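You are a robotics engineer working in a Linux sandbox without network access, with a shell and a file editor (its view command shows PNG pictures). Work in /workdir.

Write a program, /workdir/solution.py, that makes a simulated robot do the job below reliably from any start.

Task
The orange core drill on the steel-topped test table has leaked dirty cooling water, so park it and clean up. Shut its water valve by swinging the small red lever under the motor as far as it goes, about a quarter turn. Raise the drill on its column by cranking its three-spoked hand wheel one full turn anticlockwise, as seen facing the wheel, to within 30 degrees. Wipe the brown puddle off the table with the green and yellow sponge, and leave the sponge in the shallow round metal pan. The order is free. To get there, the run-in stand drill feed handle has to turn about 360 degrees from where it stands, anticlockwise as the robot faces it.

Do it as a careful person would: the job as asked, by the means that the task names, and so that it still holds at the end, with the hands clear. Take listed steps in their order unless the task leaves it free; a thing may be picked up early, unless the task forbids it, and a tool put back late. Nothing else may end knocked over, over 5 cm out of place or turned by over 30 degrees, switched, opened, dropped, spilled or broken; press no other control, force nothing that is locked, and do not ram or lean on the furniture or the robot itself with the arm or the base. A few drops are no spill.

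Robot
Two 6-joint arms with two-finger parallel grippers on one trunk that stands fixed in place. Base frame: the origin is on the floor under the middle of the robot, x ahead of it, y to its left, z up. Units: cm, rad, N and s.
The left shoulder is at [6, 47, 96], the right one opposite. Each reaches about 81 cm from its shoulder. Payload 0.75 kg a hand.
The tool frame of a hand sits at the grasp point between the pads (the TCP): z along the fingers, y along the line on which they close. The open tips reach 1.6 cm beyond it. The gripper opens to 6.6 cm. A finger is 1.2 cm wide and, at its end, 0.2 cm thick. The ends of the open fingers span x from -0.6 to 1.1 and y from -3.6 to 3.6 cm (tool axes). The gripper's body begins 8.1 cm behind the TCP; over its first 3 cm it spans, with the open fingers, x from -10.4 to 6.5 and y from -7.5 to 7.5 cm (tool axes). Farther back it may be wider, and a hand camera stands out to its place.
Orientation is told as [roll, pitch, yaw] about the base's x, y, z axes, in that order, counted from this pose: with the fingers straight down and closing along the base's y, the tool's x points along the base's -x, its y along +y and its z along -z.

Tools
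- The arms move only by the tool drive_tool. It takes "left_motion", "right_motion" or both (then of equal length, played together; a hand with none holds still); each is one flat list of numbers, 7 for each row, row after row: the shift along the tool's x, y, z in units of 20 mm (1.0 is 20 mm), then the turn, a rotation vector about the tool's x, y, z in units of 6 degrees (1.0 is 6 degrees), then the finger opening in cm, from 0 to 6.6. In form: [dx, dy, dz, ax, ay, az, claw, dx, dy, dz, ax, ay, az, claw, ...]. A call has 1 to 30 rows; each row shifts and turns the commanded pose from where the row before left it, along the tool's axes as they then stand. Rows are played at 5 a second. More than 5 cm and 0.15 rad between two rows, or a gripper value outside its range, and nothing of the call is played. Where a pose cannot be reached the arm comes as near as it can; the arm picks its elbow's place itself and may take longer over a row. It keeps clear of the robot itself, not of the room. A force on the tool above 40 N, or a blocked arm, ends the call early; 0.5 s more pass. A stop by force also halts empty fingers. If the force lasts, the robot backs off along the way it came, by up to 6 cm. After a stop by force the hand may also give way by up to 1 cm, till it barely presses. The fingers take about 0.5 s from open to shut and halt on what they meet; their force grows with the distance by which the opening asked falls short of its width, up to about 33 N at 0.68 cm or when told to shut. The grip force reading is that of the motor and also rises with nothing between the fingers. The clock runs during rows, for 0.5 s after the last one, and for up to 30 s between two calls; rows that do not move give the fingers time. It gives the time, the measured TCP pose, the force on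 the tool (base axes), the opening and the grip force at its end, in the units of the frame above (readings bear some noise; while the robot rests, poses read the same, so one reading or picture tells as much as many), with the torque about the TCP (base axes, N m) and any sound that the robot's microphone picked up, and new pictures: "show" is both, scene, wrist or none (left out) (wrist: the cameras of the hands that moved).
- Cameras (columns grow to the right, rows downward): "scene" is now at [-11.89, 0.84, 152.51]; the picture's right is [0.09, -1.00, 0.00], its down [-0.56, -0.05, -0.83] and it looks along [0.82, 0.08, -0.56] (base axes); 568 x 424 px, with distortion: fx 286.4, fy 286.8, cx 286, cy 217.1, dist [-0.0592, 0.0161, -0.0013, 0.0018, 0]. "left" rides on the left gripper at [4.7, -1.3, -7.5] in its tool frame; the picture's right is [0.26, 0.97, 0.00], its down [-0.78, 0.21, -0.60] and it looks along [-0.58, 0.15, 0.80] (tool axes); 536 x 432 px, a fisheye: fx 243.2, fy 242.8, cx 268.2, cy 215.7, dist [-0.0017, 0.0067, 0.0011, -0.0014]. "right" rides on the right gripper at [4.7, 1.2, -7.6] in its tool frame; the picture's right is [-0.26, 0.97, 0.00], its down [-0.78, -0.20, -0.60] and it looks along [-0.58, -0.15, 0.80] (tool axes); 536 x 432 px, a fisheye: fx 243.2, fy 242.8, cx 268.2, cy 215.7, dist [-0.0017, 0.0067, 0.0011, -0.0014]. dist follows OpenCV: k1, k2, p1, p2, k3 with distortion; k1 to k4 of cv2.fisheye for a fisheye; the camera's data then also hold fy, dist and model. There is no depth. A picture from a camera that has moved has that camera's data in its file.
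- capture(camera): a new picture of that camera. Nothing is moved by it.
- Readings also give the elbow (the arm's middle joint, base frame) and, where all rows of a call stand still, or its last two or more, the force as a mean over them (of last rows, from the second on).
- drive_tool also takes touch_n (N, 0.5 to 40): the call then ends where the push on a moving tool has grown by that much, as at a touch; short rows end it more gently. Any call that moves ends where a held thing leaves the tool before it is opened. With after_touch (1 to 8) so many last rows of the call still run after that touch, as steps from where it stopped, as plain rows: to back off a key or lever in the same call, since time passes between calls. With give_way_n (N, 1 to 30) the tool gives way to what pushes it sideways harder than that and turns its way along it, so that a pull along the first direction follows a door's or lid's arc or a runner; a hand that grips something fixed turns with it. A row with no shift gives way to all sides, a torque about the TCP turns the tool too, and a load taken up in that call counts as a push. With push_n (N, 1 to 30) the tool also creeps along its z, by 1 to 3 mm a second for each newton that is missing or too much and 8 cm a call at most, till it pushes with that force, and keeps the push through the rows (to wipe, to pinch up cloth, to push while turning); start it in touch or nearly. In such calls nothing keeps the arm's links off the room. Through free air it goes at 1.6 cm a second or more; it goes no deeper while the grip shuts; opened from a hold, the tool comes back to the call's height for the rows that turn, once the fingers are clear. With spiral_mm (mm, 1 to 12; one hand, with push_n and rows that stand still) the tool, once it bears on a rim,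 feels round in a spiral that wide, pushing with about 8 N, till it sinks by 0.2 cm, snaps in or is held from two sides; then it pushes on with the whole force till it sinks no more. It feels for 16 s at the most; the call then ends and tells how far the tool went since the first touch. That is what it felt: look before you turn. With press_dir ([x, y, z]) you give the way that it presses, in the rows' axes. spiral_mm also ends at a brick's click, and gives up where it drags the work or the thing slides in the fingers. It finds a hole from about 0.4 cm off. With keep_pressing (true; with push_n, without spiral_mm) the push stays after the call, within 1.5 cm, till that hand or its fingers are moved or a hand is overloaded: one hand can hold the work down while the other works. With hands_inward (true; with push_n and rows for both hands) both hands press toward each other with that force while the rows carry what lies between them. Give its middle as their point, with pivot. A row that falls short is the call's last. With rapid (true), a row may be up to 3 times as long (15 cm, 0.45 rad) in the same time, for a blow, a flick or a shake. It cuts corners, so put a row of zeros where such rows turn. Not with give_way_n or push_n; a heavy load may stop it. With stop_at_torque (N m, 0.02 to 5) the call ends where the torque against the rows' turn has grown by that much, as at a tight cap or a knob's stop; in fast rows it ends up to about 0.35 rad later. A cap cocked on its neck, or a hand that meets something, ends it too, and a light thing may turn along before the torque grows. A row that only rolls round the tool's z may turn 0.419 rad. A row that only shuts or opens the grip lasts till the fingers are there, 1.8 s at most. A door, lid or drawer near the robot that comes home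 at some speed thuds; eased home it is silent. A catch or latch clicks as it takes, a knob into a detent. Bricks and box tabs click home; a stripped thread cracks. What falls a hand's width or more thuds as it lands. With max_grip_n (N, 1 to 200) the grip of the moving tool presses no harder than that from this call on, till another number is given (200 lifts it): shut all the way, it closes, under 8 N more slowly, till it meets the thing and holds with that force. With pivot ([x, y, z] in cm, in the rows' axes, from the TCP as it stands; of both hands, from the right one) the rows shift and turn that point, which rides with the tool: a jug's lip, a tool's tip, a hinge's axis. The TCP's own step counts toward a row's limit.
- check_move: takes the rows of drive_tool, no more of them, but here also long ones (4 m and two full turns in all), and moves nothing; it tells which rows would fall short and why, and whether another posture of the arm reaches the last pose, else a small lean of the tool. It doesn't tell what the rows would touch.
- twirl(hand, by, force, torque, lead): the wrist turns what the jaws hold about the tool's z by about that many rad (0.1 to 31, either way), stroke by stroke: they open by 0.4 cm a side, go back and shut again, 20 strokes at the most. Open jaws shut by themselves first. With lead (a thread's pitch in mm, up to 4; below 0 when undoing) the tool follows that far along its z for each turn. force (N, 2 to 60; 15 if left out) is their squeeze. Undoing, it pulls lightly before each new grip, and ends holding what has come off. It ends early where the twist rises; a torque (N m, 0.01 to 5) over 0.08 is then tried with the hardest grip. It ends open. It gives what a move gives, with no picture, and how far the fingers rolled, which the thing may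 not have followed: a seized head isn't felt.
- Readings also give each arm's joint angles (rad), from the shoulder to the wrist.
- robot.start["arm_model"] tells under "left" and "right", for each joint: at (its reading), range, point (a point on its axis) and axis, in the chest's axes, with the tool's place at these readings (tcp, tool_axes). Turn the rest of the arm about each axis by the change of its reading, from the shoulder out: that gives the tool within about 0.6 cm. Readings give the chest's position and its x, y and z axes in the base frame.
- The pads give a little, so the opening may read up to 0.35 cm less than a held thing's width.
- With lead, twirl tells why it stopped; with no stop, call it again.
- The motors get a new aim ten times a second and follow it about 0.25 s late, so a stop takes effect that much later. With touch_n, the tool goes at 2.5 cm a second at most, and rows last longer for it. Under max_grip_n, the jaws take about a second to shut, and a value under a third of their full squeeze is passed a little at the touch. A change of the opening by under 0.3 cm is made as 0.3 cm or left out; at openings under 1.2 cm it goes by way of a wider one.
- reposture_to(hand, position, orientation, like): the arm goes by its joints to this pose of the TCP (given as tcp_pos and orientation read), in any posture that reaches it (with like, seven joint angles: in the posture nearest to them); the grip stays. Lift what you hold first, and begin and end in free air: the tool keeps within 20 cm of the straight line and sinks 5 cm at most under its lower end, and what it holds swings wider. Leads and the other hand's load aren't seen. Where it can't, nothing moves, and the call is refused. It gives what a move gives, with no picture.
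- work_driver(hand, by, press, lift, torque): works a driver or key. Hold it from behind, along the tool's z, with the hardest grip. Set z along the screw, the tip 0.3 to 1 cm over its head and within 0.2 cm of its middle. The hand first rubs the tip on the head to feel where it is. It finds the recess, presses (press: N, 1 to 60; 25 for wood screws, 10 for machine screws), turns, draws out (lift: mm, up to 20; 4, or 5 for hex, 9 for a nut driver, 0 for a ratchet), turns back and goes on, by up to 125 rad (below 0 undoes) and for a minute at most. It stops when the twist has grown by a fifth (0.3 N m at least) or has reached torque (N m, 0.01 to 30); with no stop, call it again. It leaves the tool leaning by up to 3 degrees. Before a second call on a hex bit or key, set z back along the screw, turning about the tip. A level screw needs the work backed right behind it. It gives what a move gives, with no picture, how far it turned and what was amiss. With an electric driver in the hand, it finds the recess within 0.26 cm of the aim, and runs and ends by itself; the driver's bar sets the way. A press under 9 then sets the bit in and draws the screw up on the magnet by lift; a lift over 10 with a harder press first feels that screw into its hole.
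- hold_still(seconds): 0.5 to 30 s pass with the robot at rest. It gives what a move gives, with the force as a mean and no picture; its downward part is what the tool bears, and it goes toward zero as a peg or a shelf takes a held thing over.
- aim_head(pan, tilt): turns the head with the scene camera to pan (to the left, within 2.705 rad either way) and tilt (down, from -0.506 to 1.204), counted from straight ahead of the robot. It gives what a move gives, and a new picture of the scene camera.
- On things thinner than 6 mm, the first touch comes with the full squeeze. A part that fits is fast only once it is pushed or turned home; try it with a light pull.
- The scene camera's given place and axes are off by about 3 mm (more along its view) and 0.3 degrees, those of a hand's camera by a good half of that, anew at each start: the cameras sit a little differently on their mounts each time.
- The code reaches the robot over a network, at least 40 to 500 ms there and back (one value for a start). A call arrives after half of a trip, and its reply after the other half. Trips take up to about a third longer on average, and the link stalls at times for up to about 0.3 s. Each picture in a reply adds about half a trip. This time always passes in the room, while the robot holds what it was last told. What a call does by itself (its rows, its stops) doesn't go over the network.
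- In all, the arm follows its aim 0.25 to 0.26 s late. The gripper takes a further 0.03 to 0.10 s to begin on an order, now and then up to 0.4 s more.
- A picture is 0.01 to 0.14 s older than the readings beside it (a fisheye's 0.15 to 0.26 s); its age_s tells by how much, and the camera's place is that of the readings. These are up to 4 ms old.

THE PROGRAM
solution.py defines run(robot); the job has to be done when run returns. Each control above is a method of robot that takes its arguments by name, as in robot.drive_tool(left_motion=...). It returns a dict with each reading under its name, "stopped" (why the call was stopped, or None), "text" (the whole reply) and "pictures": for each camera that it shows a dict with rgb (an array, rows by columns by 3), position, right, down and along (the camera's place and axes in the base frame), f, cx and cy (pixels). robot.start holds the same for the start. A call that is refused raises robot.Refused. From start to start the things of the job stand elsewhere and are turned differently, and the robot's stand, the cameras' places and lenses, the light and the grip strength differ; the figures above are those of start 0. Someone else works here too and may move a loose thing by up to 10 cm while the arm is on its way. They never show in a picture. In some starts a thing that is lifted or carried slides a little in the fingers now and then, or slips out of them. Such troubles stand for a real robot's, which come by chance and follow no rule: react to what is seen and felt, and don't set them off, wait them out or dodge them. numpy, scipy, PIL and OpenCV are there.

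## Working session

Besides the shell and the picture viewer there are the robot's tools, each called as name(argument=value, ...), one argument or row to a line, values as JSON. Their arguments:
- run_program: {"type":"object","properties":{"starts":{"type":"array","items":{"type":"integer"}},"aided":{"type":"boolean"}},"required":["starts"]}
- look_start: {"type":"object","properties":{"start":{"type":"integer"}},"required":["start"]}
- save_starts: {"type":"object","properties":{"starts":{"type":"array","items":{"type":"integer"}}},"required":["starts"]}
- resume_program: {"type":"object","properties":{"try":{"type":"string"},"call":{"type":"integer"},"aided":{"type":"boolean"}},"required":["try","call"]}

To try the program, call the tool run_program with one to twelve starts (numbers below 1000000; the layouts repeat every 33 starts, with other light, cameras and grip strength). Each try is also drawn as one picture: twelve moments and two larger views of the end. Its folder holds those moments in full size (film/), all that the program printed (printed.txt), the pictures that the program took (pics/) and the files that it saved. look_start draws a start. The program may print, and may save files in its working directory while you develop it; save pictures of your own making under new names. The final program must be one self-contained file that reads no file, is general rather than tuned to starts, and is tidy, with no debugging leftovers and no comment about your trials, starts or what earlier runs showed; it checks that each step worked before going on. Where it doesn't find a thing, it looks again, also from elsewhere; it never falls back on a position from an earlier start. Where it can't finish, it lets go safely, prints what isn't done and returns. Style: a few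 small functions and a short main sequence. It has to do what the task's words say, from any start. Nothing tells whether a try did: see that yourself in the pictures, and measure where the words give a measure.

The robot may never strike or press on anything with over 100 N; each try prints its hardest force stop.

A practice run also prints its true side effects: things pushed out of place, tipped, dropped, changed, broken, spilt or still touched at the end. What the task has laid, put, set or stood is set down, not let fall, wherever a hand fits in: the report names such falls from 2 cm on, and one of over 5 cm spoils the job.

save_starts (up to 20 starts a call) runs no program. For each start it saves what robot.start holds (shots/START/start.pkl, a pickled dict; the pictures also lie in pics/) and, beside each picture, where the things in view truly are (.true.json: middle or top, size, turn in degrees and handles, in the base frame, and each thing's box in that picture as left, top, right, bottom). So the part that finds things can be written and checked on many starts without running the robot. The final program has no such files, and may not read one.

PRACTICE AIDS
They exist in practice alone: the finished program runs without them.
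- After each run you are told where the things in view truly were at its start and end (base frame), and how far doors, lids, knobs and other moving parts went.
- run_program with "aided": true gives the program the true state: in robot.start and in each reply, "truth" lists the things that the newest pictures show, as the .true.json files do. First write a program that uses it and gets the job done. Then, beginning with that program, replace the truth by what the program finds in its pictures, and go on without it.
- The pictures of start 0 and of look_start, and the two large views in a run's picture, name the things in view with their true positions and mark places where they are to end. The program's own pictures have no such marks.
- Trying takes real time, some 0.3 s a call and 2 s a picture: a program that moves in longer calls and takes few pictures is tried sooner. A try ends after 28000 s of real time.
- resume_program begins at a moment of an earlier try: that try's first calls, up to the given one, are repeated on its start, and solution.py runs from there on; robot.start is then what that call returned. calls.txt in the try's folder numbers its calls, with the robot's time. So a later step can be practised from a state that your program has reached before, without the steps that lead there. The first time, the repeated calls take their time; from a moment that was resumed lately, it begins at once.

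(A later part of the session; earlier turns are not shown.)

```bash
cd /workdir; cat runs/053_start451/printed.txt | tail; cat dev/vf.py; cat src/p3_see.py; cat src/p1_base.py
```

```text
"""vf.py cols run:view,view ... -> pics/m.png (whole saved views)"""
import sys,pickle,numpy as np,cv2
from PIL import Image
cols=int(sys.argv[1]);ims=[]
for a in sys.argv[2:]:
    run,vs=a.split(':')
    for k in vs.split(','):
        p=pickle.load(open(f'/workdir/runs/{run}/view_{int(k):03d}.pkl','rb'))['p']
        im=cv2.resize(p['rgb'],(536,432)).copy()
        cv2.putText(im,f'{run} {k}',(2,424),0,0.45,(255,0,0),1);ims.append(im)
while len(ims)%cols: ims.append(ims[0]*0)
Image.fromarray(np.vstack([np.hstack(ims[k:k+cols]) for k in range(0,len(ims),cols)])).save('/workdir/pics/m.png')
# ---------------------------------------------------------------- seeing

class View:
    """A picture with the pose of its camera, in the given frame."""

    def __init__(self, picture, base=np.eye(4), mount=np.eye(4)):
        self.picture, self.rgb = picture, picture["rgb"].astype(np.float32)
        given = np.eye(4)
        given[:3] = np.transpose([picture[key] for key in ("right", "down", "along", "position")])
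        self.pose = inv(base) @ given @ mount

    def colours(self, points):
        """The red, green and blue seen toward each point; NaN where that is outside the picture."""
        p, k = self.picture, self.picture["dist"]
        x, y, z = np.moveaxis((points - place(self.pose)) @ self.pose[:3, :3], -1, 0)
        off = np.arctan2(np.hypot(x, y), z)
        if p["model"] == "fisheye":
            scale = np.polyval([k[3], k[2], k[1], k[0], 1], off ** 2) * off / (np.hypot(x, y) + 1e-9)
            u, v = x * scale, y * scale
        else:
            x, y = x / np.maximum(z, 1e-3), y / np.maximum(z, 1e-3)
            r2 = x * x + y * y
            scale = np.polyval([k[4], k[1], k[0], 1], r2)
            u = x * scale + 2 * k[2] * x * y + k[3] * (r2 + 2 * x * x)
            v = y * scale + 2 * k[3] * x * y + k[2] * (r2 + 2 * y * y)
        at = np.where(off < 62 * DEG, [p["fy"] * v + p["cy"], p["f"] * u + p["cx"]], -9)
        return np.array([map_coordinates(self.rgb[..., c], at, order=1, cval=np.nan) for c in range(3)])


def patches(plane, mask):
    """The points of each patch of the plane that the mask marks, filled out to its hull; largest first."""
    mask = np.uint8(mask)
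    outlines = cv2.findContours(cv2.morphologyEx(mask, cv2.MORPH_OPEN, np.ones((5, 5))), cv2.RETR_EXTERNAL,
                                cv2.CHAIN_APPROX_SIMPLE)[0]
    return sorted((plane[cv2.fillConvexPoly(0 * mask, cv2.convexHull(o), 1) > 0] for o in outlines), key=len)[::-1]


def oblong(points):
    """The middle, the long way, the length and the width of a flat, four-sided patch."""
    middle, ways = points.mean(0), np.linalg.eigh(np.cov(points.T))[1][:, 1:]
    a, b, c, _ = cv2.boxPoints(cv2.minAreaRect(np.float32((points - middle) @ ways))) @ ways.T
    sides = unit(np.array(sorted([a - b, c - b], key=norm, reverse=True)))
    return middle, sides[0], *np.sqrt(12) * (points @ sides.T).std(0)


def fit_outline(view, pose, edges, shade, leeway, reaches):
    """Moves a frame till its edges (pairs of ends, clockwise as seen) lie where the shade rises most steeply outward.

    Gives the frame and the share of the outline that was found."""
    starts, ends = np.moveaxis(edges, 1, 0)
    points, along = np.vstack(np.linspace(starts, ends, 20)), np.tile(ends - starts, (20, 1))
    eye, focal = place(view.pose), view.picture["f"]

    def moved(x):
        return pose @ shift(x[:3]) @ spin(x[3:])

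    def normals(x):
        return unit(np.cross(carry(moved(x), points) - eye, along @ moved(x)[:3, :3].T))

    def misfit(x):
        return np.r_[(normals(x) * rays).sum(1)[sharp] * focal / 0.7, x / leeway]

    x = np.zeros(6)
    for reach in reaches:
        pixels = np.arange(-reach, reach, 0.25)[:, None, None]
        across = unit(carry(moved(x), points) - eye) + pixels * normals(x) / focal
        level = shade(*view.colours(eye + across))
        rise = np.nan_to_num(level[12:] - level[:-12])
        rays, sharp = across[rise.argmax(0) + 6, np.arange(len(points))], rise.max(0) > 1
        fit = least_squares(misfit, x, loss="cauchy", x_scale=leeway)
        x = fit.x
    return moved(x), (np.abs(fit.fun[:-6]) < 2).sum() / len(points)


def fit_mount(picture, tool, side):
    """The error of a hand camera's mount, from where it shows the open fingers."""
    edges = xyz([[-0.43, -0.16], [1.14, 2.36], [-0.36, -1.16], [2.06, 0.97]],
                side * np.array([[-3.35], [-3.35], [3.35], [3.35]]), [[-2.5, 1], [1, -2.5], [1, -2.5], [-2.5, 1]])
    view = View(picture, tool)
    fingers, _ = fit_outline(view, np.eye(4), edges[:, ::side], lambda r, g, b: 4 * np.log(r + g + b + 40),
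                             np.repeat([0.3, 0.003], 3), (16, 6))
    return inv(view.pose) @ inv(fingers) @ view.pose


def scene_view(robot, bench):
    return View(robot.capture(camera="scene")["pictures"]["scene"], bench.pose, bench.mount)


def hand_view(arm):
    return View(arm.robot.capture(camera=arm.name)["pictures"][arm.name], arm.bench.pose, arm.mount)


def table_edges():
    """Points along the free edges of the table top, and the way inward from each."""
    sides = [((NEAR, RIGHT), (NEAR, LEFT), (1, 0)), ((FAR, RIGHT), (FAR, 15), (-1, 0)),
             ((NEAR, RIGHT), (FAR, RIGHT), (0, 1)), ((NEAR, LEFT), (0, LEFT), (0, -1))]
    rows = np.array([[*p, TOP, *inward, 0] for a, b, inward in sides
                     for p in np.linspace(a, b, int(norm(np.subtract(a, b))))[2:-2]])
    return rows[:, :3], rows[:, 3:]


def rough_bench(view):
    """x, y and yaw of the bench, from the outline of its bright top seen from above."""
    edge, inward = table_edges()
    floor = xyz(*np.meshgrid(np.arange(-100, 200), np.arange(-150, 150), indexing="ij"), TOP)
    above = np.nan_to_num(np.clip(view.colours(floor).min(0), 60, 160), nan=110)
    matches = []
    for yaw in np.arange(-80, 81, 2) * DEG:
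        outline = np.zeros((151, 151), np.float32)
        for depth in (-3, -1.5, 1.5, 3):
            cells = np.round(carry(turn(Z, yaw), edge + depth * inward)).astype(int) + 75
            np.add.at(outline, (cells[:, X], cells[:, Y]), np.sign(depth))
        match = cv2.filter2D(above, -1, outline)
        matches.append((match.max(), *floor.reshape(-1, 3)[match.argmax(), :2], yaw))
    return max(matches)[1:]


def fit_bench(picture):
    """The bench, with the error of the scene camera's mount fitted to the table's edges; None if not seen."""
    edge, inward = table_edges()
    given = View(picture).pose

    def guess(x):
        tilt = spin(x[3] * given[:3, X] + x[4] * np.cross(given[:3, X], [0, 0, 1]))
        true = shift(place(given) + xyz(z=x[5])) @ tilt @ shift(-place(given)) @ given
        return Bench(shift(xyz(*x[:2])) @ turn(Z, x[2]), inv(given) @ true)

    def misfit(x):
        bench = guess(x)
        camera = inv(bench.pose) @ given @ bench.mount
        normal = np.cross(edge - place(camera), np.cross(inward, [0, 0, 1]))
        off = (normal * (rays @ camera[:3, :3].T)).sum(1) / norm(normal, axis=1) / norm(rays, axis=1)
        return np.r_[off[sharp] * picture["f"] / 0.5, x[3:] / [0.008, 0.008, 0.6]]

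    x = np.r_[rough_bench(View(picture)), 0, 0, 0]
    for reach in (3, 1.5, 1.5):
        view = View(picture, guess(x).pose, guess(x).mount)
        across = edge[:, None] + np.arange(-reach - 0.3, reach + 0.3, 0.05)[:, None] * inward[:, None]
        light = view.colours(across).min(0)
        rise = np.nan_to_num(light[:, 12:] - light[:, :-12])
        sharp = rise.max(1) > 35
        rays = carry(inv(view.pose), across[np.arange(len(edge)), rise.argmax(1) + 6])
        fit = least_squares(misfit, x, loss="cauchy")
        x = fit.x
    return guess(x) if (np.abs(fit.fun[:-3]) < 2).sum() > 0.4 * len(edge) else None
"""Park the core drill (wheel and valve), wipe up its leak and leave the sponge in the pan.

Units are cm, rad and N. Poses are 4x4 matrices in the bench frame: its origin is on the floor under the
hand wheel's shaft, x runs along that shaft into the bench, y to the left and z up.
"""
from contextlib import suppress

import cv2
import numpy as np
from scipy.ndimage import map_coordinates, maximum_filter1d
from scipy.optimize import least_squares
from scipy.sparse.csgraph import dijkstra
from scipy.spatial.transform import Rotation

X, Y, Z = 0, 1, 2
DEG = np.pi / 180
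inv, norm = np.linalg.inv, np.linalg.norm


class Failed(Exception):
    """A step could not be done."""


# ---------------------------------------------------------------- geometry

def turn(axis, angle):
    """Rotations about one axis, one for each angle."""
    T = np.tile(np.eye(4), np.shape(angle) + (1, 1))
    i, j = (axis + 1) % 3, (axis + 2) % 3
    T[..., i, i] = T[..., j, j] = np.cos(angle)
    T[..., j, i], T[..., i, j] = np.sin(angle), -np.sin(angle)
    return T


def xyz(x=0.0, y=0.0, z=0.0):
    return np.stack(np.broadcast_arrays(x, y, z), -1).astype(float)


def shift(by):
    T = np.tile(np.eye(4), np.shape(by)[:-1] + (1, 1))
    T[..., :3, 3] = by
    return T


def lifted(poses, height):
    return shift(xyz(z=height)) @ poses


def spin(vector):
    T = np.eye(4)
    T[:3, :3] = Rotation.from_rotvec(vector).as_matrix()
    return T


def twist(T):
    """The rotation vector of a pose."""
    return Rotation.from_matrix(T[..., :3, :3]).as_rotvec()


def angles_of(T):
    """The roll, pitch and yaw of a pose."""
    yaw = np.arctan2(T[Y, X], T[X, X])
    rest = turn(Z, -yaw) @ T
    return [float(a) for a in (np.arctan2(-rest[Y, Z], rest[Y, Y]), np.arctan2(-rest[Z, X], rest[X, X]), yaw)]


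def place(T):
    return T[..., :3, 3]


def carry(T, points):
    """Points (n, 3) given in the frames T."""
    return points @ T[..., :3, :3].swapaxes(-1, -2) + T[..., None, :3, 3]


def unit(vectors):
    return vectors / norm(vectors, axis=-1, keepdims=True)


def frame(origin, z, about_y):
    """Frames with that z axis and a y axis as near the given one as can be."""
    x = unit(np.cross(about_y, z))
    T = shift(origin + 0 * x)
    T[..., :3, :3] = np.stack(np.broadcast_arrays(x, np.cross(unit(z), x), unit(z)), -1)
    return T


def wrap(angle, period):
    return (angle + period / 2) % period - period / 2


def grid(*ranges):
    """All combinations of the values, as one flat array for each range."""
    return [g.ravel() for g in np.meshgrid(*ranges, indexing="ij")]


def between(A, B, step):
    """Poses on the straight way from A to B, about step cm apart."""
    w = twist(inv(A) @ B)
    n = int(max(norm(place(B) - place(A)), 32 * norm(w)) / step) + 1
    return [shift((place(B) - place(A)) * s) @ A @ spin(w * s) for s in np.arange(1, n + 1) / n]


# ---------------------------------------------------------------- the bench and what stands on it

TOP = 72.0
NEAR, FAR, RIGHT, LEFT = -29.7, 32.4, -62.6, 61.4
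HUB_Z, RISE = 108.5, 8.8 / (2 * np.pi)
GRIP = shift(xyz(-11.9, 0, 15.5)) @ turn(Y, -12 * DEG)
PIVOT = xyz(-1.6, -8.8, 94.2)
LEVER_OPEN, LEVER_SHUT = 10 * DEG, 90 * DEG
SPONGE = xyz(9.4, 6.35, 3.2)
PAN_RADIUS, PAN_HEIGHT = 7.0, 3.0

# Solids are boxes (x from, x to, y from, y to, z from, z to) grown by a radius.
FIXTURES = np.array([
    [NEAR, FAR, RIGHT, LEFT, 0, TOP, 0],  # table
    [0, 22, 34, 58.5, TOP, 89.5, 0],  # control box
    [-1.0, 0, 52.1, 52.1, 77.8, 77.8, 1.8],  # power switch
    [-1.0, 0, 40.4, 40.4, 77.8, 77.8, 1.8],  # volts dial
    [3, 16, 24, 32.5, TOP, 93, 0],  # socket and plug
    [24, FAR, 20, 58, TOP, 106, 0],  # back board
    [-2, 25, 10, 31, TOP, 75, 0],  # cord
    [-8, 8, -9.5, 9.5, TOP, 80, 0],  # foot of the stand
    [-3, 3, 1.5, 8.5, TOP, 155, 0],  # column
    [-3, 25, -58, -17, TOP, 82, 0],  # goggles and ear muffs
])
CARRIAGE = np.array([
    [-4.5, 4.5, -6, 13, 99, 119, 0],  # slide and its lock
    [-3, 3, -5, 1, 110, 125, 0],  # switch
    [0, 0, -13.5, -13.5, 103, 126, 7],  # motor
    [0, 0, -13.8, -13.8, 93.3, 97, 3.3],  # neck
    [0, 0, -13.8, -13.8, 86, 91, 1.5],  # spindle
    [-8.5, -4, 0, 0, HUB_Z, HUB_Z, 1.8],  # hub
])
TRUNK = np.array([[-40, 17.5, -60.5, 60.5, 77.3, 83.3, 1], [-14, 6, 42, 52, 83, 91, 1],
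                  [-14, 6, -52, -42, 83, 91, 1], [-30, -8, -12, 12, 83, 160, 1]])


def balls(centres, radius):
    return np.c_[np.repeat(centres, 2, axis=1), np.broadcast_to(radius, len(centres))]


def gap(points, solids):
    """The distance from each point to the nearest solid."""
    beyond = np.maximum(solids[:, 0:6:2] - points[..., None, :], points[..., None, :] - solids[:, 1:6:2])
    return (norm(np.maximum(beyond, 0), axis=-1) + np.minimum(beyond.max(-1), 0) - solids[:, 6]).min(-1)


class Bench:
    """Where the bench stands, how its wheel stood and how far that has been turned, and what lies on it."""

    def __init__(self, pose, mount=np.eye(4)):
        self.pose, self.mount = pose, mount
        self.phase = self.turned = 0.0
        self.pan = self.sponge = self.puddle = self.dirt = None

    def carriage(self, turned=None):
        return shift(xyz(z=RISE * (self.turned if turned is None else turned)))

    def spoke(self, index, turned):
        """The frame of a spoke's grip: z outward along the spoke, y the way that raises the drill."""
        angle = self.phase + 120 * DEG * index + turned
        return shift(xyz(z=HUB_Z)) @ self.carriage(turned) @ turn(X, -angle) @ GRIP

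    def solids(self, turned=None, without=()):
        turned = self.turned if turned is None else turned
        found = [FIXTURES, CARRIAGE + RISE * turned * np.array([0, 0, 0, 0, 1, 1, 0])]
        along = np.array([-11.5, -9, -6.5, -4.5, -2.5, -0.5, 1.7])
        found += [balls(carry(self.spoke(i, turned), xyz(z=along)), 1.2) for i in range(3) if i not in without]
        if self.pan is not None and "pan" not in without:
            round_ = np.arange(0, 360, 18) * DEG
            found.append(balls(self.pan + xyz(PAN_RADIUS * np.cos(round_), PAN_RADIUS * np.sin(round_), 2.4), 0.7))
        if self.sponge is not None and "sponge" not in without:
            found.append(balls(carry(self.sponge, xyz(*grid([-3, 0, 3], [-1.5, 1.5]))), 1.7))
        return np.vstack(found)
```

View /workdir/runs/053_start451/film.png

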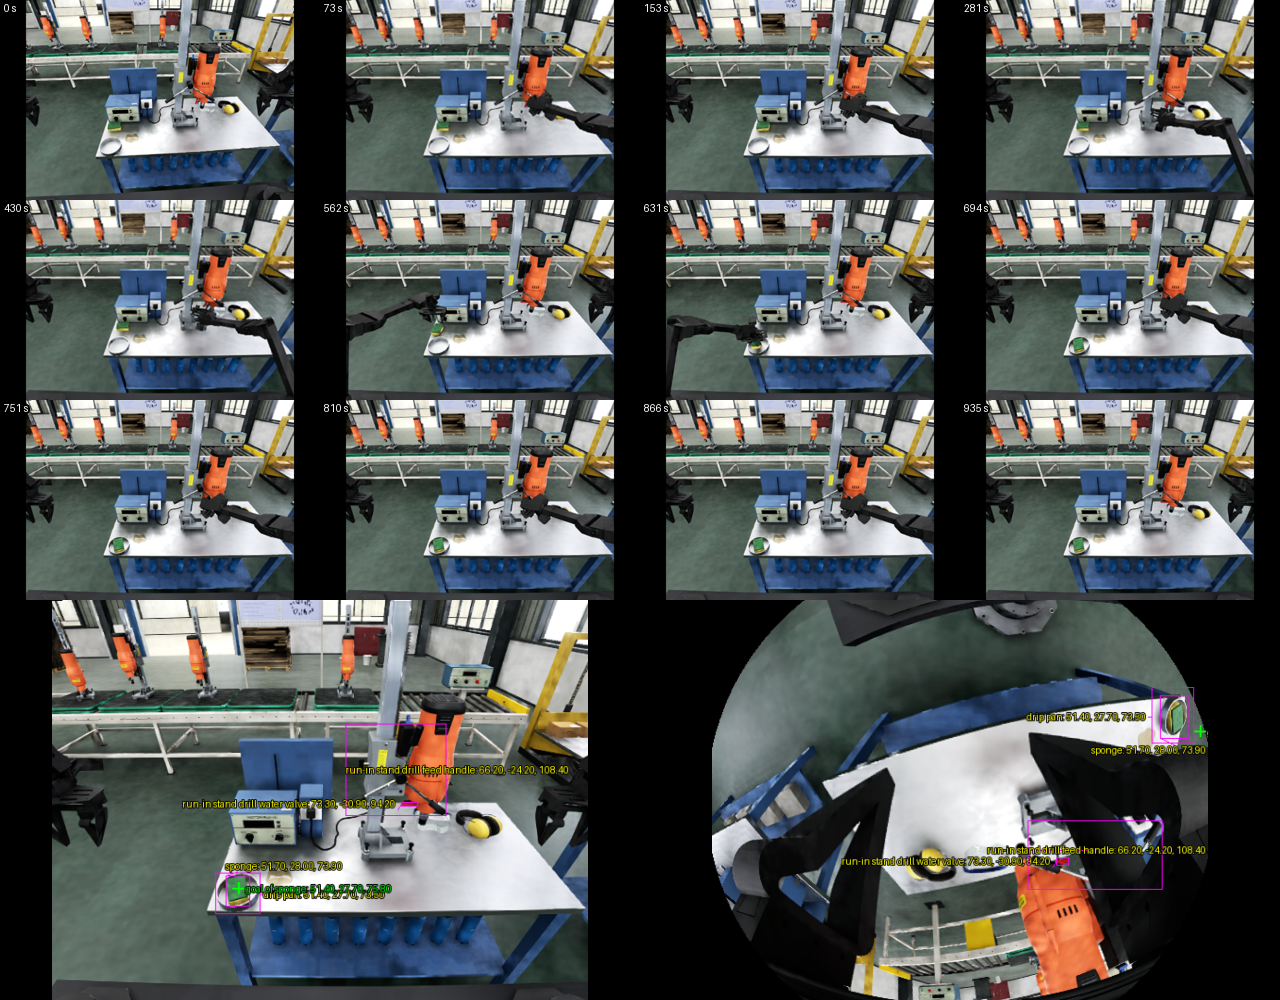

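```bash
cd /workdir; python3 dev/vf.py 3 053_start451:1,2,3,4,5,6; sed -n 1,16p runs/053_start451/log.txt; cat runs/053_start451/printed.txt; sed -n 1,30p runs/053_start451/calls.txt | cut -c1-200
```

```text
   > seen_turn None
   > seen_turn 1.0
   > seen_puddle 2845
      view 1 scene scene_view<raise_drill<carry_out 
   > seen_turn -0.0
  6.6 r travel<stroke<rais n1 [-23.5  -7.3 121.1] lag [0.  0.2 0.4] F [ 0 -2  5] op 6.6/0 [ 9 -9 90 36 48  6]  
 10.2 r travel<stroke<rais n1 [-18.7 -18.  112.1] lag [-0.1  0.1  0.2] F [ 0 -2  3] op 6.6/0 [ 28  11  90 108 -74  17]  
 11.7 r travel<stroke<rais n1 [-16.9 -10.  103.8] lag [0.2 0.3 0.6] F [-13  -9  -2] op 6.6/0 [ 34  23  83 113 -74  24]  
 12.9 r travel<stroke<rais n1 [-16.3  -8.2 104.2] lag [0.1 0.3 0.7] F [-14 -10  -2] op 6.6/0 [ 36  25  80 114 -74  25]  
      view 2 right hand_view<stroke<raise_drill<carry_out 
   > seen_turn 0.9
 15.9 r move<stroke<raise_ n6 [-11.8 -12.4 101.9] lag [0.4 0.  0.9] F [-16  -7   0] op 6.6/0 [ 29  29  78 112 -67  25]  
 18.0 r grip<stroke<raise_ n3 [-11.6 -12.3 101.9] lag [ 0.2 -0.1  0.8] F [-10  -6   0] op 1.6/0 [ 28  29  78 111 -67  25]  
 19.2 r crank<stroke<raise n1 [-11.7 -12.4 101.8] lag [0.1 0.  1.1] F [-13  -8  -2] op 1.6/0 [ 28  29  78 112 -67  24]  
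 21.3 r grip<stroke<raise_ n3 [-11.7 -12.4 101.8] lag [0.1 0.  1.2] F [-13  -8  -2] op 6.6/0 [ 28  29  78 113 -67  24]  
 23.3 r stroke<raise_drill n5 [-15.8  -7.8 103.7] lag [-0.4 -0.2  2.3] F [14 10 -3] op 6.6/0 [ 36  27  78 114 -75  24]  
1 1.8 s aim_head
2 3.3 s capture
3 6.6 s reposture_to
4 10.2 s reposture_to
5 11.7 s reposture_to
6 12.9 s reposture_to
7 13.4 s capture
8 15.9 s drive_tool
9 18.0 s drive_tool
10 19.2 s drive_tool
11 21.3 s drive_tool
12 23.3 s drive_tool
13 24.0 s capture
14 25.6 s reposture_to
15 27.1 s drive_tool
16 27.6 s capture
17 30.4 s drive_tool
18 32.4 s drive_tool
19 33.7 s drive_tool
20 35.7 s drive_tool
21 37.7 s drive_tool
22 38.2 s capture
23 39.8 s reposture_to
24 41.2 s drive_tool
25 41.7 s capture
26 44.4 s drive_tool
27 46.4 s drive_tool
28 47.7 s drive_tool
29 49.5 s drive_tool
30 51.5 s drive_tool
```

View /workdir/pics/m.png

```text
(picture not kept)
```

```bash
cd /workdir; cat src/p2_arm.py; cat src/p9_main.py
```

```text
# ---------------------------------------------------------------- arms

ELBOW, FOREARM, HAND = xyz(6, 0, 30), 30.0, 20.0
LOW = np.array([-175, -104, 2, -175, -105, -175]) * DEG
HIGH = np.array([175, 70, 178, 175, 126, 175]) * DEG
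STIFFNESS = np.array([190, 160, 260, 70, 120, 50]) * 100.0
LAG_UP, LAG_DOWN = np.array([[0.1, -0.5, 0.25, 0, 0, 0], [-0.15, -1.7, -0.6, 0, 0, 0]]) * DEG
SWEEP = np.array([60, 60, 45, 15, 20, 10])
UPPER_ARM = np.array([[0, 0, 0, 0, 0, 18, 5.2]])
RANDOM = np.random.default_rng(0)
WIDE = 6.6
TIP = shift(xyz(0.25, 0, 1.6))
BACK, STAND_OFF, REACH = shift(xyz(z=[-7, -5, HAND]))


def links(q):
    """The frames of the upper arm, the forearm and the tool, seen from the shoulder."""
    upper = turn(Z, q[..., 0]) @ turn(Y, q[..., 1])
    fore = upper @ shift(ELBOW) @ turn(Y, q[..., 2])
    wrist = fore @ shift(xyz(z=FOREARM)) @ turn(Z, q[..., 3]) @ turn(Y, q[..., 4]) @ turn(Z, q[..., 5])
    return upper, fore, wrist @ shift(xyz(z=HAND))


def slack(q):
    """How far postures keep from the joints' ends, a stretched elbow, a straight wrist and the waist's axis."""
    ends = np.minimum(q - LOW - np.array([0, 0, 30, 0, 0, 0]) * DEG, HIGH - q).min(-1)
    outreach = norm(place(links(q)[2] @ inv(REACH))[..., :2], axis=-1)
    return np.nan_to_num(np.min([ends, np.abs(q[..., 4]) - 8 * DEG, outreach * 1.5 * DEG], 0), nan=-1.0)


def wrist_swing(pose, goal):
    """The step that takes a tool from its pose to the goal's place by swinging the hand about the wrist."""
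    reach = place(REACH @ inv(pose) @ goal)
    return inv(REACH) @ spin(np.cross([0, 0, 1], unit(reach))) @ shift(xyz(z=norm(reach)))


def find_way(start, goal, free_share):
    """Postures from start to goal, found by growing a tree at random from each till they meet; None if they don't."""
    def grow(tree, target):
        branch = tree[norm((np.array([branch[-1] for branch in tree]) - target) * SWEEP, axis=1).argmin()]
        share = free_share(branch[-1], target)
        tip = target if share == 1 else branch[-1] + 0.7 * share * (target - branch[-1])
        if share > 0 and (slack(tip) > 4 * DEG or tip is start or tip is goal):
            tree.append(branch + [tip])

    trees = [[start]], [[goal]]
    for _ in range(800):
        small, large = sorted(trees, key=len)
        grow(large, small[-1][-1])
        if large[-1][-1] is small[-1][-1]:
            return trees[0][-1] + trees[1][-1][-2::-1]
        via = small[RANDOM.integers(len(small))][-1] + RANDOM.uniform(0.1, 0.9) * RANDOM.normal(size=6)
        grow(small, np.clip(via, LOW + 8 * DEG, HIGH - 8 * DEG))
    return None


def shortened(way, free_share):
    """The way with its corners cut, from either end in turn."""
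    for _ in range(4):
        spots = [q for leg in zip(way, way[1:]) for q in np.linspace(*leg, 5)[1:]]
        spots = [q for q in spots[:-1] if slack(q) > 4 * DEG] + way[-1:]
        way = way[:1]
        while spots:
            k = next((k for k in range(len(spots) - 1, 0, -1) if free_share(way[-1], spots[k]) == 1), 0)
            way, spots = way + [spots[k]], spots[k + 1:]
        way.reverse()
    return way


def hand_balls(opening, side):
    """Balls (x, y, z, radius) that cover a hand, in its tool frame."""
    z = np.array([1.1, 0, -1.3, -2.8, -4.5, -6.5])
    thick = np.minimum(0.2 + 0.5 * (1.6 - z), 4)
    fingers = [np.c_[xyz(0.25, s * (opening + thick) / 2, z), np.maximum(thick / 2, 0.5)] for s in (-1, 1)]
    rail = [[0, y, -9.8, 2.2] for y in (-5.8, -3, 0, 3, 5.8)]
    rest = [[4.7, -1.3 * side, -8.3, 2.1], [-8, 0, -10.7, 3.0], [-4.5, 0, -12.5, 2.2],
            [0, 0, -13, 3.3], [0, 0, -16.5, 3.3], [0, 0, -20, 3.3]]
    return np.vstack(fingers + [rail, rest])


class Arm:
    """One arm: its kinematics, its clearance from the bench, and the pose that it was last told."""

    def __init__(self, robot, bench, name):
        self.robot, self.bench, self.name = robot, bench, name
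        self.side = 1 if name == "left" else -1
        self.signs = np.array([-self.side, 1, 1, -self.side, 1, -self.side])
        shoulder = np.add(robot.start["chest position"], robot.start["arm_model"][name]["point"][1])
        self.shoulder = inv(bench.pose) @ shift(shoulder)
        self.claw, self.balked = WIDE, np.empty((0, 6))
        self.read(robot.start)
        self.aim, self.home = self.pose, self.q
        self.mount = fit_mount(robot.start["pictures"][name], bench.pose @ self.pose, self.side)

    def read(self, reply):
        tilt = Rotation.from_euler("xyz", reply[self.name + "_orientation"]).as_rotvec()
        self.pose = inv(self.bench.pose) @ shift(reply[self.name + "_tcp_pos"]) @ spin(tilt) @ turn(Y, np.pi)
        self.q = np.delete(reply[self.name + "_joint angles"], 2) * self.signs
        self.opening, self.squeeze = reply[self.name + "_opening"], reply[self.name + "_grip_force"]
        self.stopped = reply["stopped"] or ("out of reach" if "out of reach" in reply["text"] else None)

    def tool(self, q):
        return self.shoulder @ links(q)[2]

    def joints(self, poses, way=None):
        """Joint angles for tool poses, the wrist bent that way (1, -1 or as now); NaN where out of reach."""
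        way = way or np.copysign(1, self.q[4])
        T = inv(self.shoulder) @ poses
        x, y, z = np.moveaxis(place(T) - HAND * T[..., :3, Z], -1, 0)
        upper, offset = norm(ELBOW), np.arctan2(ELBOW[X], ELBOW[Z])
        cosine = (x * x + y * y + z * z - upper ** 2 - FOREARM ** 2) / (2 * upper * FOREARM)
        bend = np.arccos(np.where(np.abs(cosine) <= 1, cosine, np.nan))
        waist = np.arctan2(y, x)
        lean = np.arctan2(np.hypot(x, y), z) - np.arctan2(FOREARM * np.sin(bend), upper + FOREARM * np.cos(bend))
        W = way * turn(Y, -lean - bend) @ turn(Z, -waist) @ T
        wrist = way * np.arccos(np.clip(way * W[..., 2, 2], -1, 1))
        return np.stack([waist, lean - offset, bend + offset, np.arctan2(W[..., 1, 2], W[..., 0, 2]),
                         wrist, np.arctan2(W[..., 2, 1], -W[..., 2, 0])], -1)

    def straining(self, pose, force):
        """The aim that makes the soft joints push with this force while the tool is held at the pose."""
        q = self.joints(pose)
        levers = (place(self.tool(q + 1e-4 * np.eye(6))) - place(self.tool(q))) / 1e-4
        return self.tool(q + levers @ force / STIFFNESS)

    def clearance(self, q, solids, opening, beyond=2.0):
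        """The room round the arm in each posture; what lies beyond that depth in the tool may touch."""
        upper, fore, tool = (self.shoulder @ T for T in links(q))
        hand = hand_balls(opening, self.side)
        hand = hand[hand[:, Z] < beyond]
        points = np.concatenate([carry(upper, xyz([0, 0, 0, 6], 0, [18, 24, 30, 30])),
                                 carry(fore, xyz(z=[5, 10, 15, 20, 25])), carry(tool, hand[:, :3])], -2)
        radii = np.r_[np.full(9, 3.8), hand[:, 3]]
        own = np.minimum(gap(carry(self.bench.pose, points), TRUNK), norm(points - place(self.shoulder), axis=-1) - 6)
        folded = gap(carry(inv(upper) @ tool, hand[:, :3]), UPPER_ARM) - hand[:, 3]
        return np.minimum((np.minimum(gap(points, solids), own) - radii).min(-1), folded.min(-1))

    def ease(self, paths, way=None):
        """The postures along each path of poses, and the least slack on it.

        That is below 0 where the path cannot be followed, or passes a posture that the arm has failed to get to."""
        q = self.joints(paths, way)
        smooth = np.abs(np.diff(q, axis=-2)).max((-1, -2), initial=0) < 60 * DEG
        balked = (np.abs(q[..., None, :5] - self.balked[:, :5]) < 4 * DEG).all(-1).any((-1, -2))
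        return q, np.where(smooth & ~balked, slack(q).min(-1), -1.0)

    def rate(self, paths, solids, opening, beyond=2.0, way=None):
        """How freely each path can be followed: 1 with ease and room to spare, 0 or less not at all."""
        q, spare = self.ease(paths, way)
        room = np.full(len(paths), -1.0)
        for k in np.flatnonzero(spare > 0):
            room[k] = self.clearance(q[k], solids, opening, beyond).min()
        margins = np.clip([spare / (25 * DEG), room / 2.5], -1, 1)
        return margins.min(0) * (0.8 + 0.2 * margins.max(0))

    def route(self, goal):
        """The postures on a way to the goal that keeps clear of all; near its ends, as clear as those are."""
        def free_share(a, b):
            q = np.linspace(a, b, int(np.abs(b - a) @ SWEEP / 2.5) + 2)[1:]
            wanted = [spare - 0.3 + 0.15 * norm(place(self.tool(q)) - end, axis=-1) for end, spare in ends]
            clear = self.clearance(q, solids, self.claw) >= np.minimum(room, np.minimum(*wanted))
            return np.cumprod(clear).mean()

        solids = self.bench.solids()
        ends = [(place(self.tool(q)), self.clearance(q, solids, self.claw)) for q in (self.q, goal)]
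        for room in (3.5, 2.8, 2.1, 1.4):
            way = find_way(self.q, goal, free_share)
            if way is not None:
                return shortened(way, free_share)
        raise Failed(f"no free way for the {self.name} arm")

    def play(self, poses, claw=None, **options):
        """Drives the tool through the poses, one row each. Tells whether it ran without a stop."""
        self.claw = self.claw if claw is None else claw
        for first in range(0, len(poses), 30):
            aims = np.array([self.aim, *poses[first:first + 30]])
            steps = inv(aims[:-1]) @ aims[1:]
            rows = np.c_[place(steps) / 2, twist(steps) / (6 * DEG), np.full(len(steps), self.claw)]
            self.read(self.robot.drive_tool(**{self.name + "_motion": rows.ravel().tolist()}, **options))
            self.aim = self.pose if self.stopped else aims[-1]
            if self.stopped:
                return False
        return True

    def glide(self, *goals, step=1.5, **options):
        """Straight moves from one pose to the next."""
        if not np.isfinite(goals).all():
            raise Failed(f"out of the {self.name} arm's reach")
        legs = zip((self.aim,) + goals, goals)
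        return self.play([pose for a, b in legs for pose in between(a, b, step)], **options)

    def grip(self, claw):
        self.play([self.aim] * 3, claw)

    def pointing(self, goal):
        """The aim that brings the tool to the goal's place by the wrist."""
        return self.aim @ wrist_swing(self.pose, goal)

    def lag_toward(self, target):
        """How far the aim has to lead each joint, against its sag and friction, on the way to a posture."""
        lag, miss = np.nan_to_num(self.joints(self.aim) - self.q), target - self.q
        lag = np.where(miss > 0.2 * DEG, np.maximum(lag, LAG_UP), lag)
        return np.where(miss < -0.2 * DEG, np.minimum(lag, LAG_DOWN), lag)

    def move(self, goal, within=0.3, step=1.2):
        """Brings the tool itself, rather than its aim, to the goal."""
        target = self.joints(goal)
        for _ in range(6):
            off, askew = place(inv(self.pose) @ goal), np.abs(target - self.q)[3:].max() > 8 * DEG
            if norm(off) < within and not askew:
                return True
            sideways = abs(off[Z]) < within and norm(off) < 1 and not askew
            aim = self.pointing(goal) if sideways else self.tool(target + self.lag_toward(target))
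            if not norm(place(aim) - place(goal)) < 5 or not (self.glide(aim, step=step) or "held" in self.stopped):
                break
        return norm(place(goal) - place(self.pose)) < 2 * within

    def swing(self, q):
        """Goes to a posture nearby, by the joints or else by rows along the same way. Tells whether it got there."""
        goal = self.bench.pose @ self.tool(q) @ turn(Y, -np.pi)
        try:
            self.read(self.robot.reposture_to(hand=self.name, like=np.insert(q * self.signs, 2, 0).tolist(),
                                              position=place(goal).tolist(), orientation=angles_of(goal)))
            self.aim = self.pose if self.stopped else self.tool(q)
        except self.robot.Refused:
            self.glide(*self.tool(np.linspace(self.q, q, 12)[1:]))
        return not self.stopped and np.abs(self.q - q).max() < 15 * DEG

    def travel(self, goal, way=None):
        """Goes through free air to a pose."""
        target = self.joints(goal, way)
        if not slack(target) > -5 * DEG:
            raise Failed(f"out of the {self.name} arm's reach")
        for stride in (30, 22, 15, 10):
            vias, stops = self.route(target), []
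            for a, b in zip(vias, vias[1:]):
                leg = np.linspace(a, b, int(norm((b - a) * SWEEP) / stride) + 2)[1:-1]
                stops += [*leg[np.abs(leg[:, 4]) > 15 * DEG], b]
            if all(map(self.swing, stops)):
                return
        self.balked = np.vstack([self.balked, target])
        raise Failed(f"the {self.name} arm did not get where it was sent")

    def let_go(self):
        """Opens the fingers and draws them clear: straight up from the table, else back the way they point."""
        if place(self.pose)[Z] < TOP + 8:
            up = self.joints(lifted(self.pose, [0.3, 5]))
            eased, clear = self.tool(up + self.lag_toward(up[1]))
            self.glide(eased, step=0.6)  # the hand drifts as the joints reverse: let that be over before it opens
            self.grip(WIDE)
            self.glide(clear, step=0.5)
        else:
            self.grip(WIDE)
            if self.clearance(self.q, self.bench.solids(), WIDE) < 0.5:
                self.move(self.pose @ STAND_OFF, 0.8)

    def go_home(self):
        """Goes back to the first posture, leaning back from it where that would be close to the wheel."""
        rests = self.home - np.outer([0, 15, 30], [0, 1, 0, 0, 0, 0]) * DEG
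        rest = rests[np.minimum(self.clearance(rests, self.bench.solids(), WIDE), 6).argmax()]
        if np.abs(self.q - rest).max() > 5 * DEG:
            self.travel(self.tool(rest), 1)
# ---------------------------------------------------------------- the job

def scene_pictures(robot):
    yield robot.start["pictures"]["scene"]
    for pan in (0.0, 0.4, -0.4, 0.8, -0.8):
        yield robot.aim_head(pan=pan, tilt=0.6)["pictures"]["scene"]


def find_bench(robot):
    """The bench with its hand wheel, looked for with the head turned other ways if they are not seen at first."""
    for picture in scene_pictures(robot):
        bench = fit_bench(picture)
        view = bench and View(picture, bench.pose, bench.mount)
        phase = bench and seen_turn(view, bench, range(3), 60 * DEG)
        if phase is not None:
            bench.phase = phase
            bench.puddle = bench.dirt = seen_puddle(view)
            return bench
    return None


def nearest(arms, x, y):
    return min(arms, key=lambda arm: norm(place(arm.shoulder)[:2] - [x, y]))


def carry_out(step, arm):
    """Does one step; where it fails, lets go and tries once more. Gives what was amiss in the end, if anything."""
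    for _ in range(2):
        try:
            return step(arm)
        except (Failed, arm.robot.Refused) as failure:
            amiss = failure
        with suppress(Failed, arm.robot.Refused):
            arm.let_go()
    return amiss


def run(robot):
    bench = find_bench(robot)
    if bench is None:
        print("NOT DONE: nothing of the job, as the table with the drill was not found.")
        return
    arms = [Arm(robot, bench, name) for name in ("left", "right")]
    at_drill, at_puddle = nearest(arms, -25, 0), nearest(arms, -15, 50)
    steps = [("raise the drill", raise_drill, at_drill),
             ("shut the water valve", shut_valve, at_drill),
             ("take the hand clear of the drill", Arm.go_home, at_drill),
             ("wipe up and leave the sponge in the pan", clean_up, at_puddle),
             ("take the hand clear of the table", Arm.go_home, at_puddle),
             ("raise the drill", raise_drill, at_drill),  # only a look, unless the wheel has run back
             ("take the hand clear of the drill", Arm.go_home, at_drill)]
    for what, amiss in {what: carry_out(step, arm) for what, step, arm in steps}.items():
        print(f"NOT DONE: could not {what}: {amiss}." if amiss else f"Done: {what}.")
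```

save_starts(
  starts=[451],
)

```text
shots/451: start.pkl, pics/000_scene.true.json, pics/000_right.true.json, pics/000_left.true.json
```

```bash
cd /workdir; tail -12 runs/053_start451/log.txt | cut -c1-200; cat dev/offline.py; cat dev/t61.py; cat dev/mk.py; cat dev/brief.sh; cat dev/ends.py; ls dev
```

```text
922.5 r stroke<raise_drill n5 [-15.8  -7.7 103.4] lag [-0.4 -0.1  2.2] F [16  9 -2] op 6.6/0 [ 36  26  78 116 -74  24]  
924.1 r grip<let_go<carry_ n3 [-15.8  -7.7 103.4] lag [-0.3 -0.1  2.2] F [15  9 -2] op 6.6/0 [ 36  26  78 116 -74  24]  
925.9 r travel<go_home<car n1 [-24.7   6.4  97.1] lag [-0.1  0.2  1.1] F [ 7 10  2] op 6.6/0 [ 51  26  83 130 -69  35]  
928.1 r travel<go_home<car n1 [-14.3   8.3 113. ] lag [-0.6 -0.5  2.7] F [13 14  0] op 6.6/0 [ 39  16  85  97 -25  27]  
930.2 r travel<go_home<car n1 [-18.5   7.1 121.1] lag [-0.9 -0.5  2.2] F [16  9  2] op 6.6/0 [26  5 87 64 20 18]  
932.3 r travel<go_home<car n1 [-27.7  -4.2 116.7] lag [-0.7 -0.3  1.3] F [14  5  6] op 6.6/0 [13 -6 89 33 64  9]  
934.4 r travel<go_home<car n1 [-42.6 -23.2 115.3] lag [-0.6 -0.1  0.6] F [12  1  9] op 6.6/0 [  0 -18  91   0 108   0]  
NOT DONE: could not raise the drill: the hand wheel has turned -4 degrees instead of 360.
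NOT DONE: could not shut the water valve: the water valve is not shut.
Done: take the hand clear of the drill.
Done: wipe up and leave the sponge in the pan.
Done: take the hand clear of the table.
import sys,glob,pickle,time
sys.path.insert(0,'/workdir/dev')
import truth as TR
for f in sorted(glob.glob('/workdir/src/p*.py')): exec(open(f).read())
np.set_printoptions(precision=1,suppress=True,linewidth=200)
class Fake:
    def __init__(s,i): s.start=TR.start(i)
def setup(i,pose=None):
    T=TR.things(i);R,o=TR.frame(T);P=np.eye(4);P[:3,:3]=R;P[:3,3]=o
    b=Bench(P if pose is None else pose);r=Fake(i)
    c,yaw,_=TR.sponge(T);b.sponge=inv(P)@shift(c)@turn(Z,yaw);b.pan=carry(inv(P),np.array([T['drip pan']['centre']]))[0]*[1,1,0]+xyz(z=TOP)
    return b,[Arm(r,b,n) for n in('left','right')]
exec(open('/workdir/dev/offline.py').read())
import json
from PIL import Image
def pic(run,name):
    f=glob.glob(f'/workdir/runs/{run}/pics/{name}*.png')[-1];j=json.load(open(f[:-4]+'.json'));j['rgb']=np.array(Image.open(f).convert('RGB'));return j
if __name__=='__main__':
    run='044_start309'
    b=fit_bench(pic(run,'000_scene'));print(b.pose)
    for f in sorted(glob.glob(f'/workdir/runs/{run}/pics/*_scene.png'))[5:]:
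        n=f.split('/')[-1][:-4];v=View(pic(run,n),b.pose,b.mount);p=seen_pan(v);s=seen_sponge(v)
        print(n,p,None if p is None else carry(b.pose,p[None])[0],None if s is None else (place(s),round(twist(s)[2]/DEG)))
"""mk.py main.py [run call]...: builds solution.py from the parts, the dev log and a main; with runs and calls, embeds those moments' states."""
import sys,glob,pickle,numpy as np
src='\n\n\n'.join(open(f).read().strip() for f in sorted(glob.glob('/workdir/src/p*.py')))+'\n'
if sys.argv[1]=='final':
    open('/workdir/solution.py','w').write(src); sys.exit()
src+='\n'+open('/workdir/dev/devlog.py').read()
states=[]
for run,call in zip(sys.argv[2::2],sys.argv[3::2]):
    d=glob.glob(f'/workdir/runs/{run}')[0]
    t=float([l for l in open(d+'/calls.txt') if l.split()[0]==call][0].split()[1])
    L=[e for e in pickle.load(open(d+'/log.pkl','rb')) if e['r']['clock']<=t+.051];e=L[-1]
    mounts={}
    for f in sorted(glob.glob(d+'/view_*.pkl')):
        v=pickle.load(open(f,'rb'))
        if v.get('mount') is not None: mounts['left' if np.dot(v['p']['right'],(v['state']['pose']@v['pose'])[:3,0])>0 else 'right']=v['mount'].tolist()
    states.append(dict(t=t,mounts=mounts,state={k:(v.tolist() if hasattr(v,'tolist') else v) for k,v in e['state'].items()},
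        aims={x['h']:(x['pose'] if x['r']['stopped'] else x['aim']).tolist() for x in L},claws={x['h']:x.get('claw',0) for x in L}))
if states: src+=f'''
def resumed(robot):
    S=min({states},key=lambda s:abs(s['t']-robot.start['clock']))
    robot.start.setdefault('arm_model',{{'left':{{'point':[0,[6,47,0]]}},'right':{{'point':[0,[6,-47,0]]}}}})
    bench=Bench(np.eye(4))
    for k,v in S['state'].items(): setattr(bench,k,np.array(v) if isinstance(v,list) else v)
    global fit_mount
    robot.start['pictures']=dict(left='left',right='right');fit_mount=lambda n,*a:np.array(S['mounts'].get(n,np.eye(4)))
    arms=[Arm(robot,bench,n) for n in('left','right')]
    for a in arms:
        a.home=np.array([0,-.336,1.585,0,1.9,0]);a.aim=np.array(S['aims'].get(a.name,a.aim));a.claw=S['claws'].get(a.name,WIDE)
    return bench,arms
'''
if sys.argv[1]!='-': src+=open('/workdir/dev/'+sys.argv[1]).read()
open('/workdir/solution.py','w').write(src)
#!/bin/bash
# brief.sh glob: one line of notable events per run
for r in /workdir/runs/$1; do echo "${r##*/}: $(grep -E "REFUSED|Trying|NOT|FAILED (use|nudge)|plan_nudge|pan_offset|pan_moved True|> hold|seen_dirt [0-9]|lies_flat False .9|seen_turn None|seen_lever None|STOP short" $r/log.txt | sed -E 's/^ *> //; s/.*(r|l) ([a-z_]+)<.*STOP short/short(\2)/; s/ *REFUSED.*/REFUSED/; s/ end [0-9]+ tilt [0-9]+//; s/seen_dirt ([0-9]+).*/dirt \1/; s/plan_nudge.*/nudge/; s/pan_offset/pan/; s/ +/ /g' | cut -c1-90 | tr '\n' ';')"; done
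"""ends.py glob -> pics/m.png: first and last scene picture of each run, the table's cleaning corner seen from above"""
import sys
exec(open('/workdir/dev/t61.py').read().split("if __name__")[0])
ims=[]
for r in sorted(glob.glob('/workdir/runs/'+sys.argv[1])):
    run=r.split('/')[-1]
    b=fit_bench(pic(run,'000_scene'))
    last=sorted(glob.glob(r+'/pics/*_scene.png'))[-1].split('/')[-1][:-4]
    pair=[]
    for n in('000_scene',last):
        v=View(pic(run,n),b.pose,b.mount)
        x,y=np.meshgrid(np.arange(3,NEAR-4,-0.22),np.arange(LEFT+4,12,-0.22),indexing='ij')
        im=np.uint8(np.nan_to_num(np.moveaxis(v.colours(xyz(x,y,TOP)),0,-1))).copy()
        cv2.putText(im,run[4:]+' '+n[:3],(2,12),0,0.45,(255,0,0),1);pair.append(im)
    ims.append(np.vstack(pair))
while len(ims)%5: ims.append(ims[0]*0)
Image.fromarray(np.vstack([np.hstack(ims[k:k+5]) for k in range(0,len(ims),5)])).save('/workdir/pics/m.png')
a1.py
a2.py
a3.py
a4.py
b1.py
benches.pkl
brief.sh
cam.py
core.py
devlog.py
e1.py
e10.py
e11.py
e12.py
e13.py
e14.py
e15.py
e16.py
e17.py
e18.py
e19.py
e2.py
e20.py
e20h.py
e21.py
e22.py
e23.py
e24.py
e25.py
e26.py
e3.py
e4.py
e5.py
e6.py
e7.py
e8.py
e9.py
ed.py
edit45.py
edit46.py
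edit47.py
ends.py
jumps.py
kin.py
mk.py
mont.py
offline.py
p7_old.py
pf.py
rect.py
solution_036.py
solution_044.py
t1.py
t10.py
t11.py
t12.py
t13.py
t14.py
t15.py
t16.py
t17.py
t18.py
t19.py
t2.py
t20.py
t21.py
t22.py
t23.py
t24.py
t25.py
t26.py
t27.py
t28.py
t29.py
t3.py
t30.py
t31.py
t32.py
t33.py
t34.py
t35.py
t4.py
t40.py
t41.py
t42.py
t43.py
t44.py
t45.py
t46.py
t5.py
t50.py
t51.py
t52.py
t53.py
t54.py
t55.py
t56.py
t57.py
t58.py
t59.py
t6.py
t60.py
t61.py
t62.py
t63.py
t64.py
t65.py
t66.py
t67.py
t68.py
t69.py
t7.py
t70.py
t71.py
t72.py
t73.py
t74.py
t8.py
t9.py
table.py
top.py
truth.py
valve_views.pkl
vf.py
vm.py
x1.py
x2.py
x3.py
```

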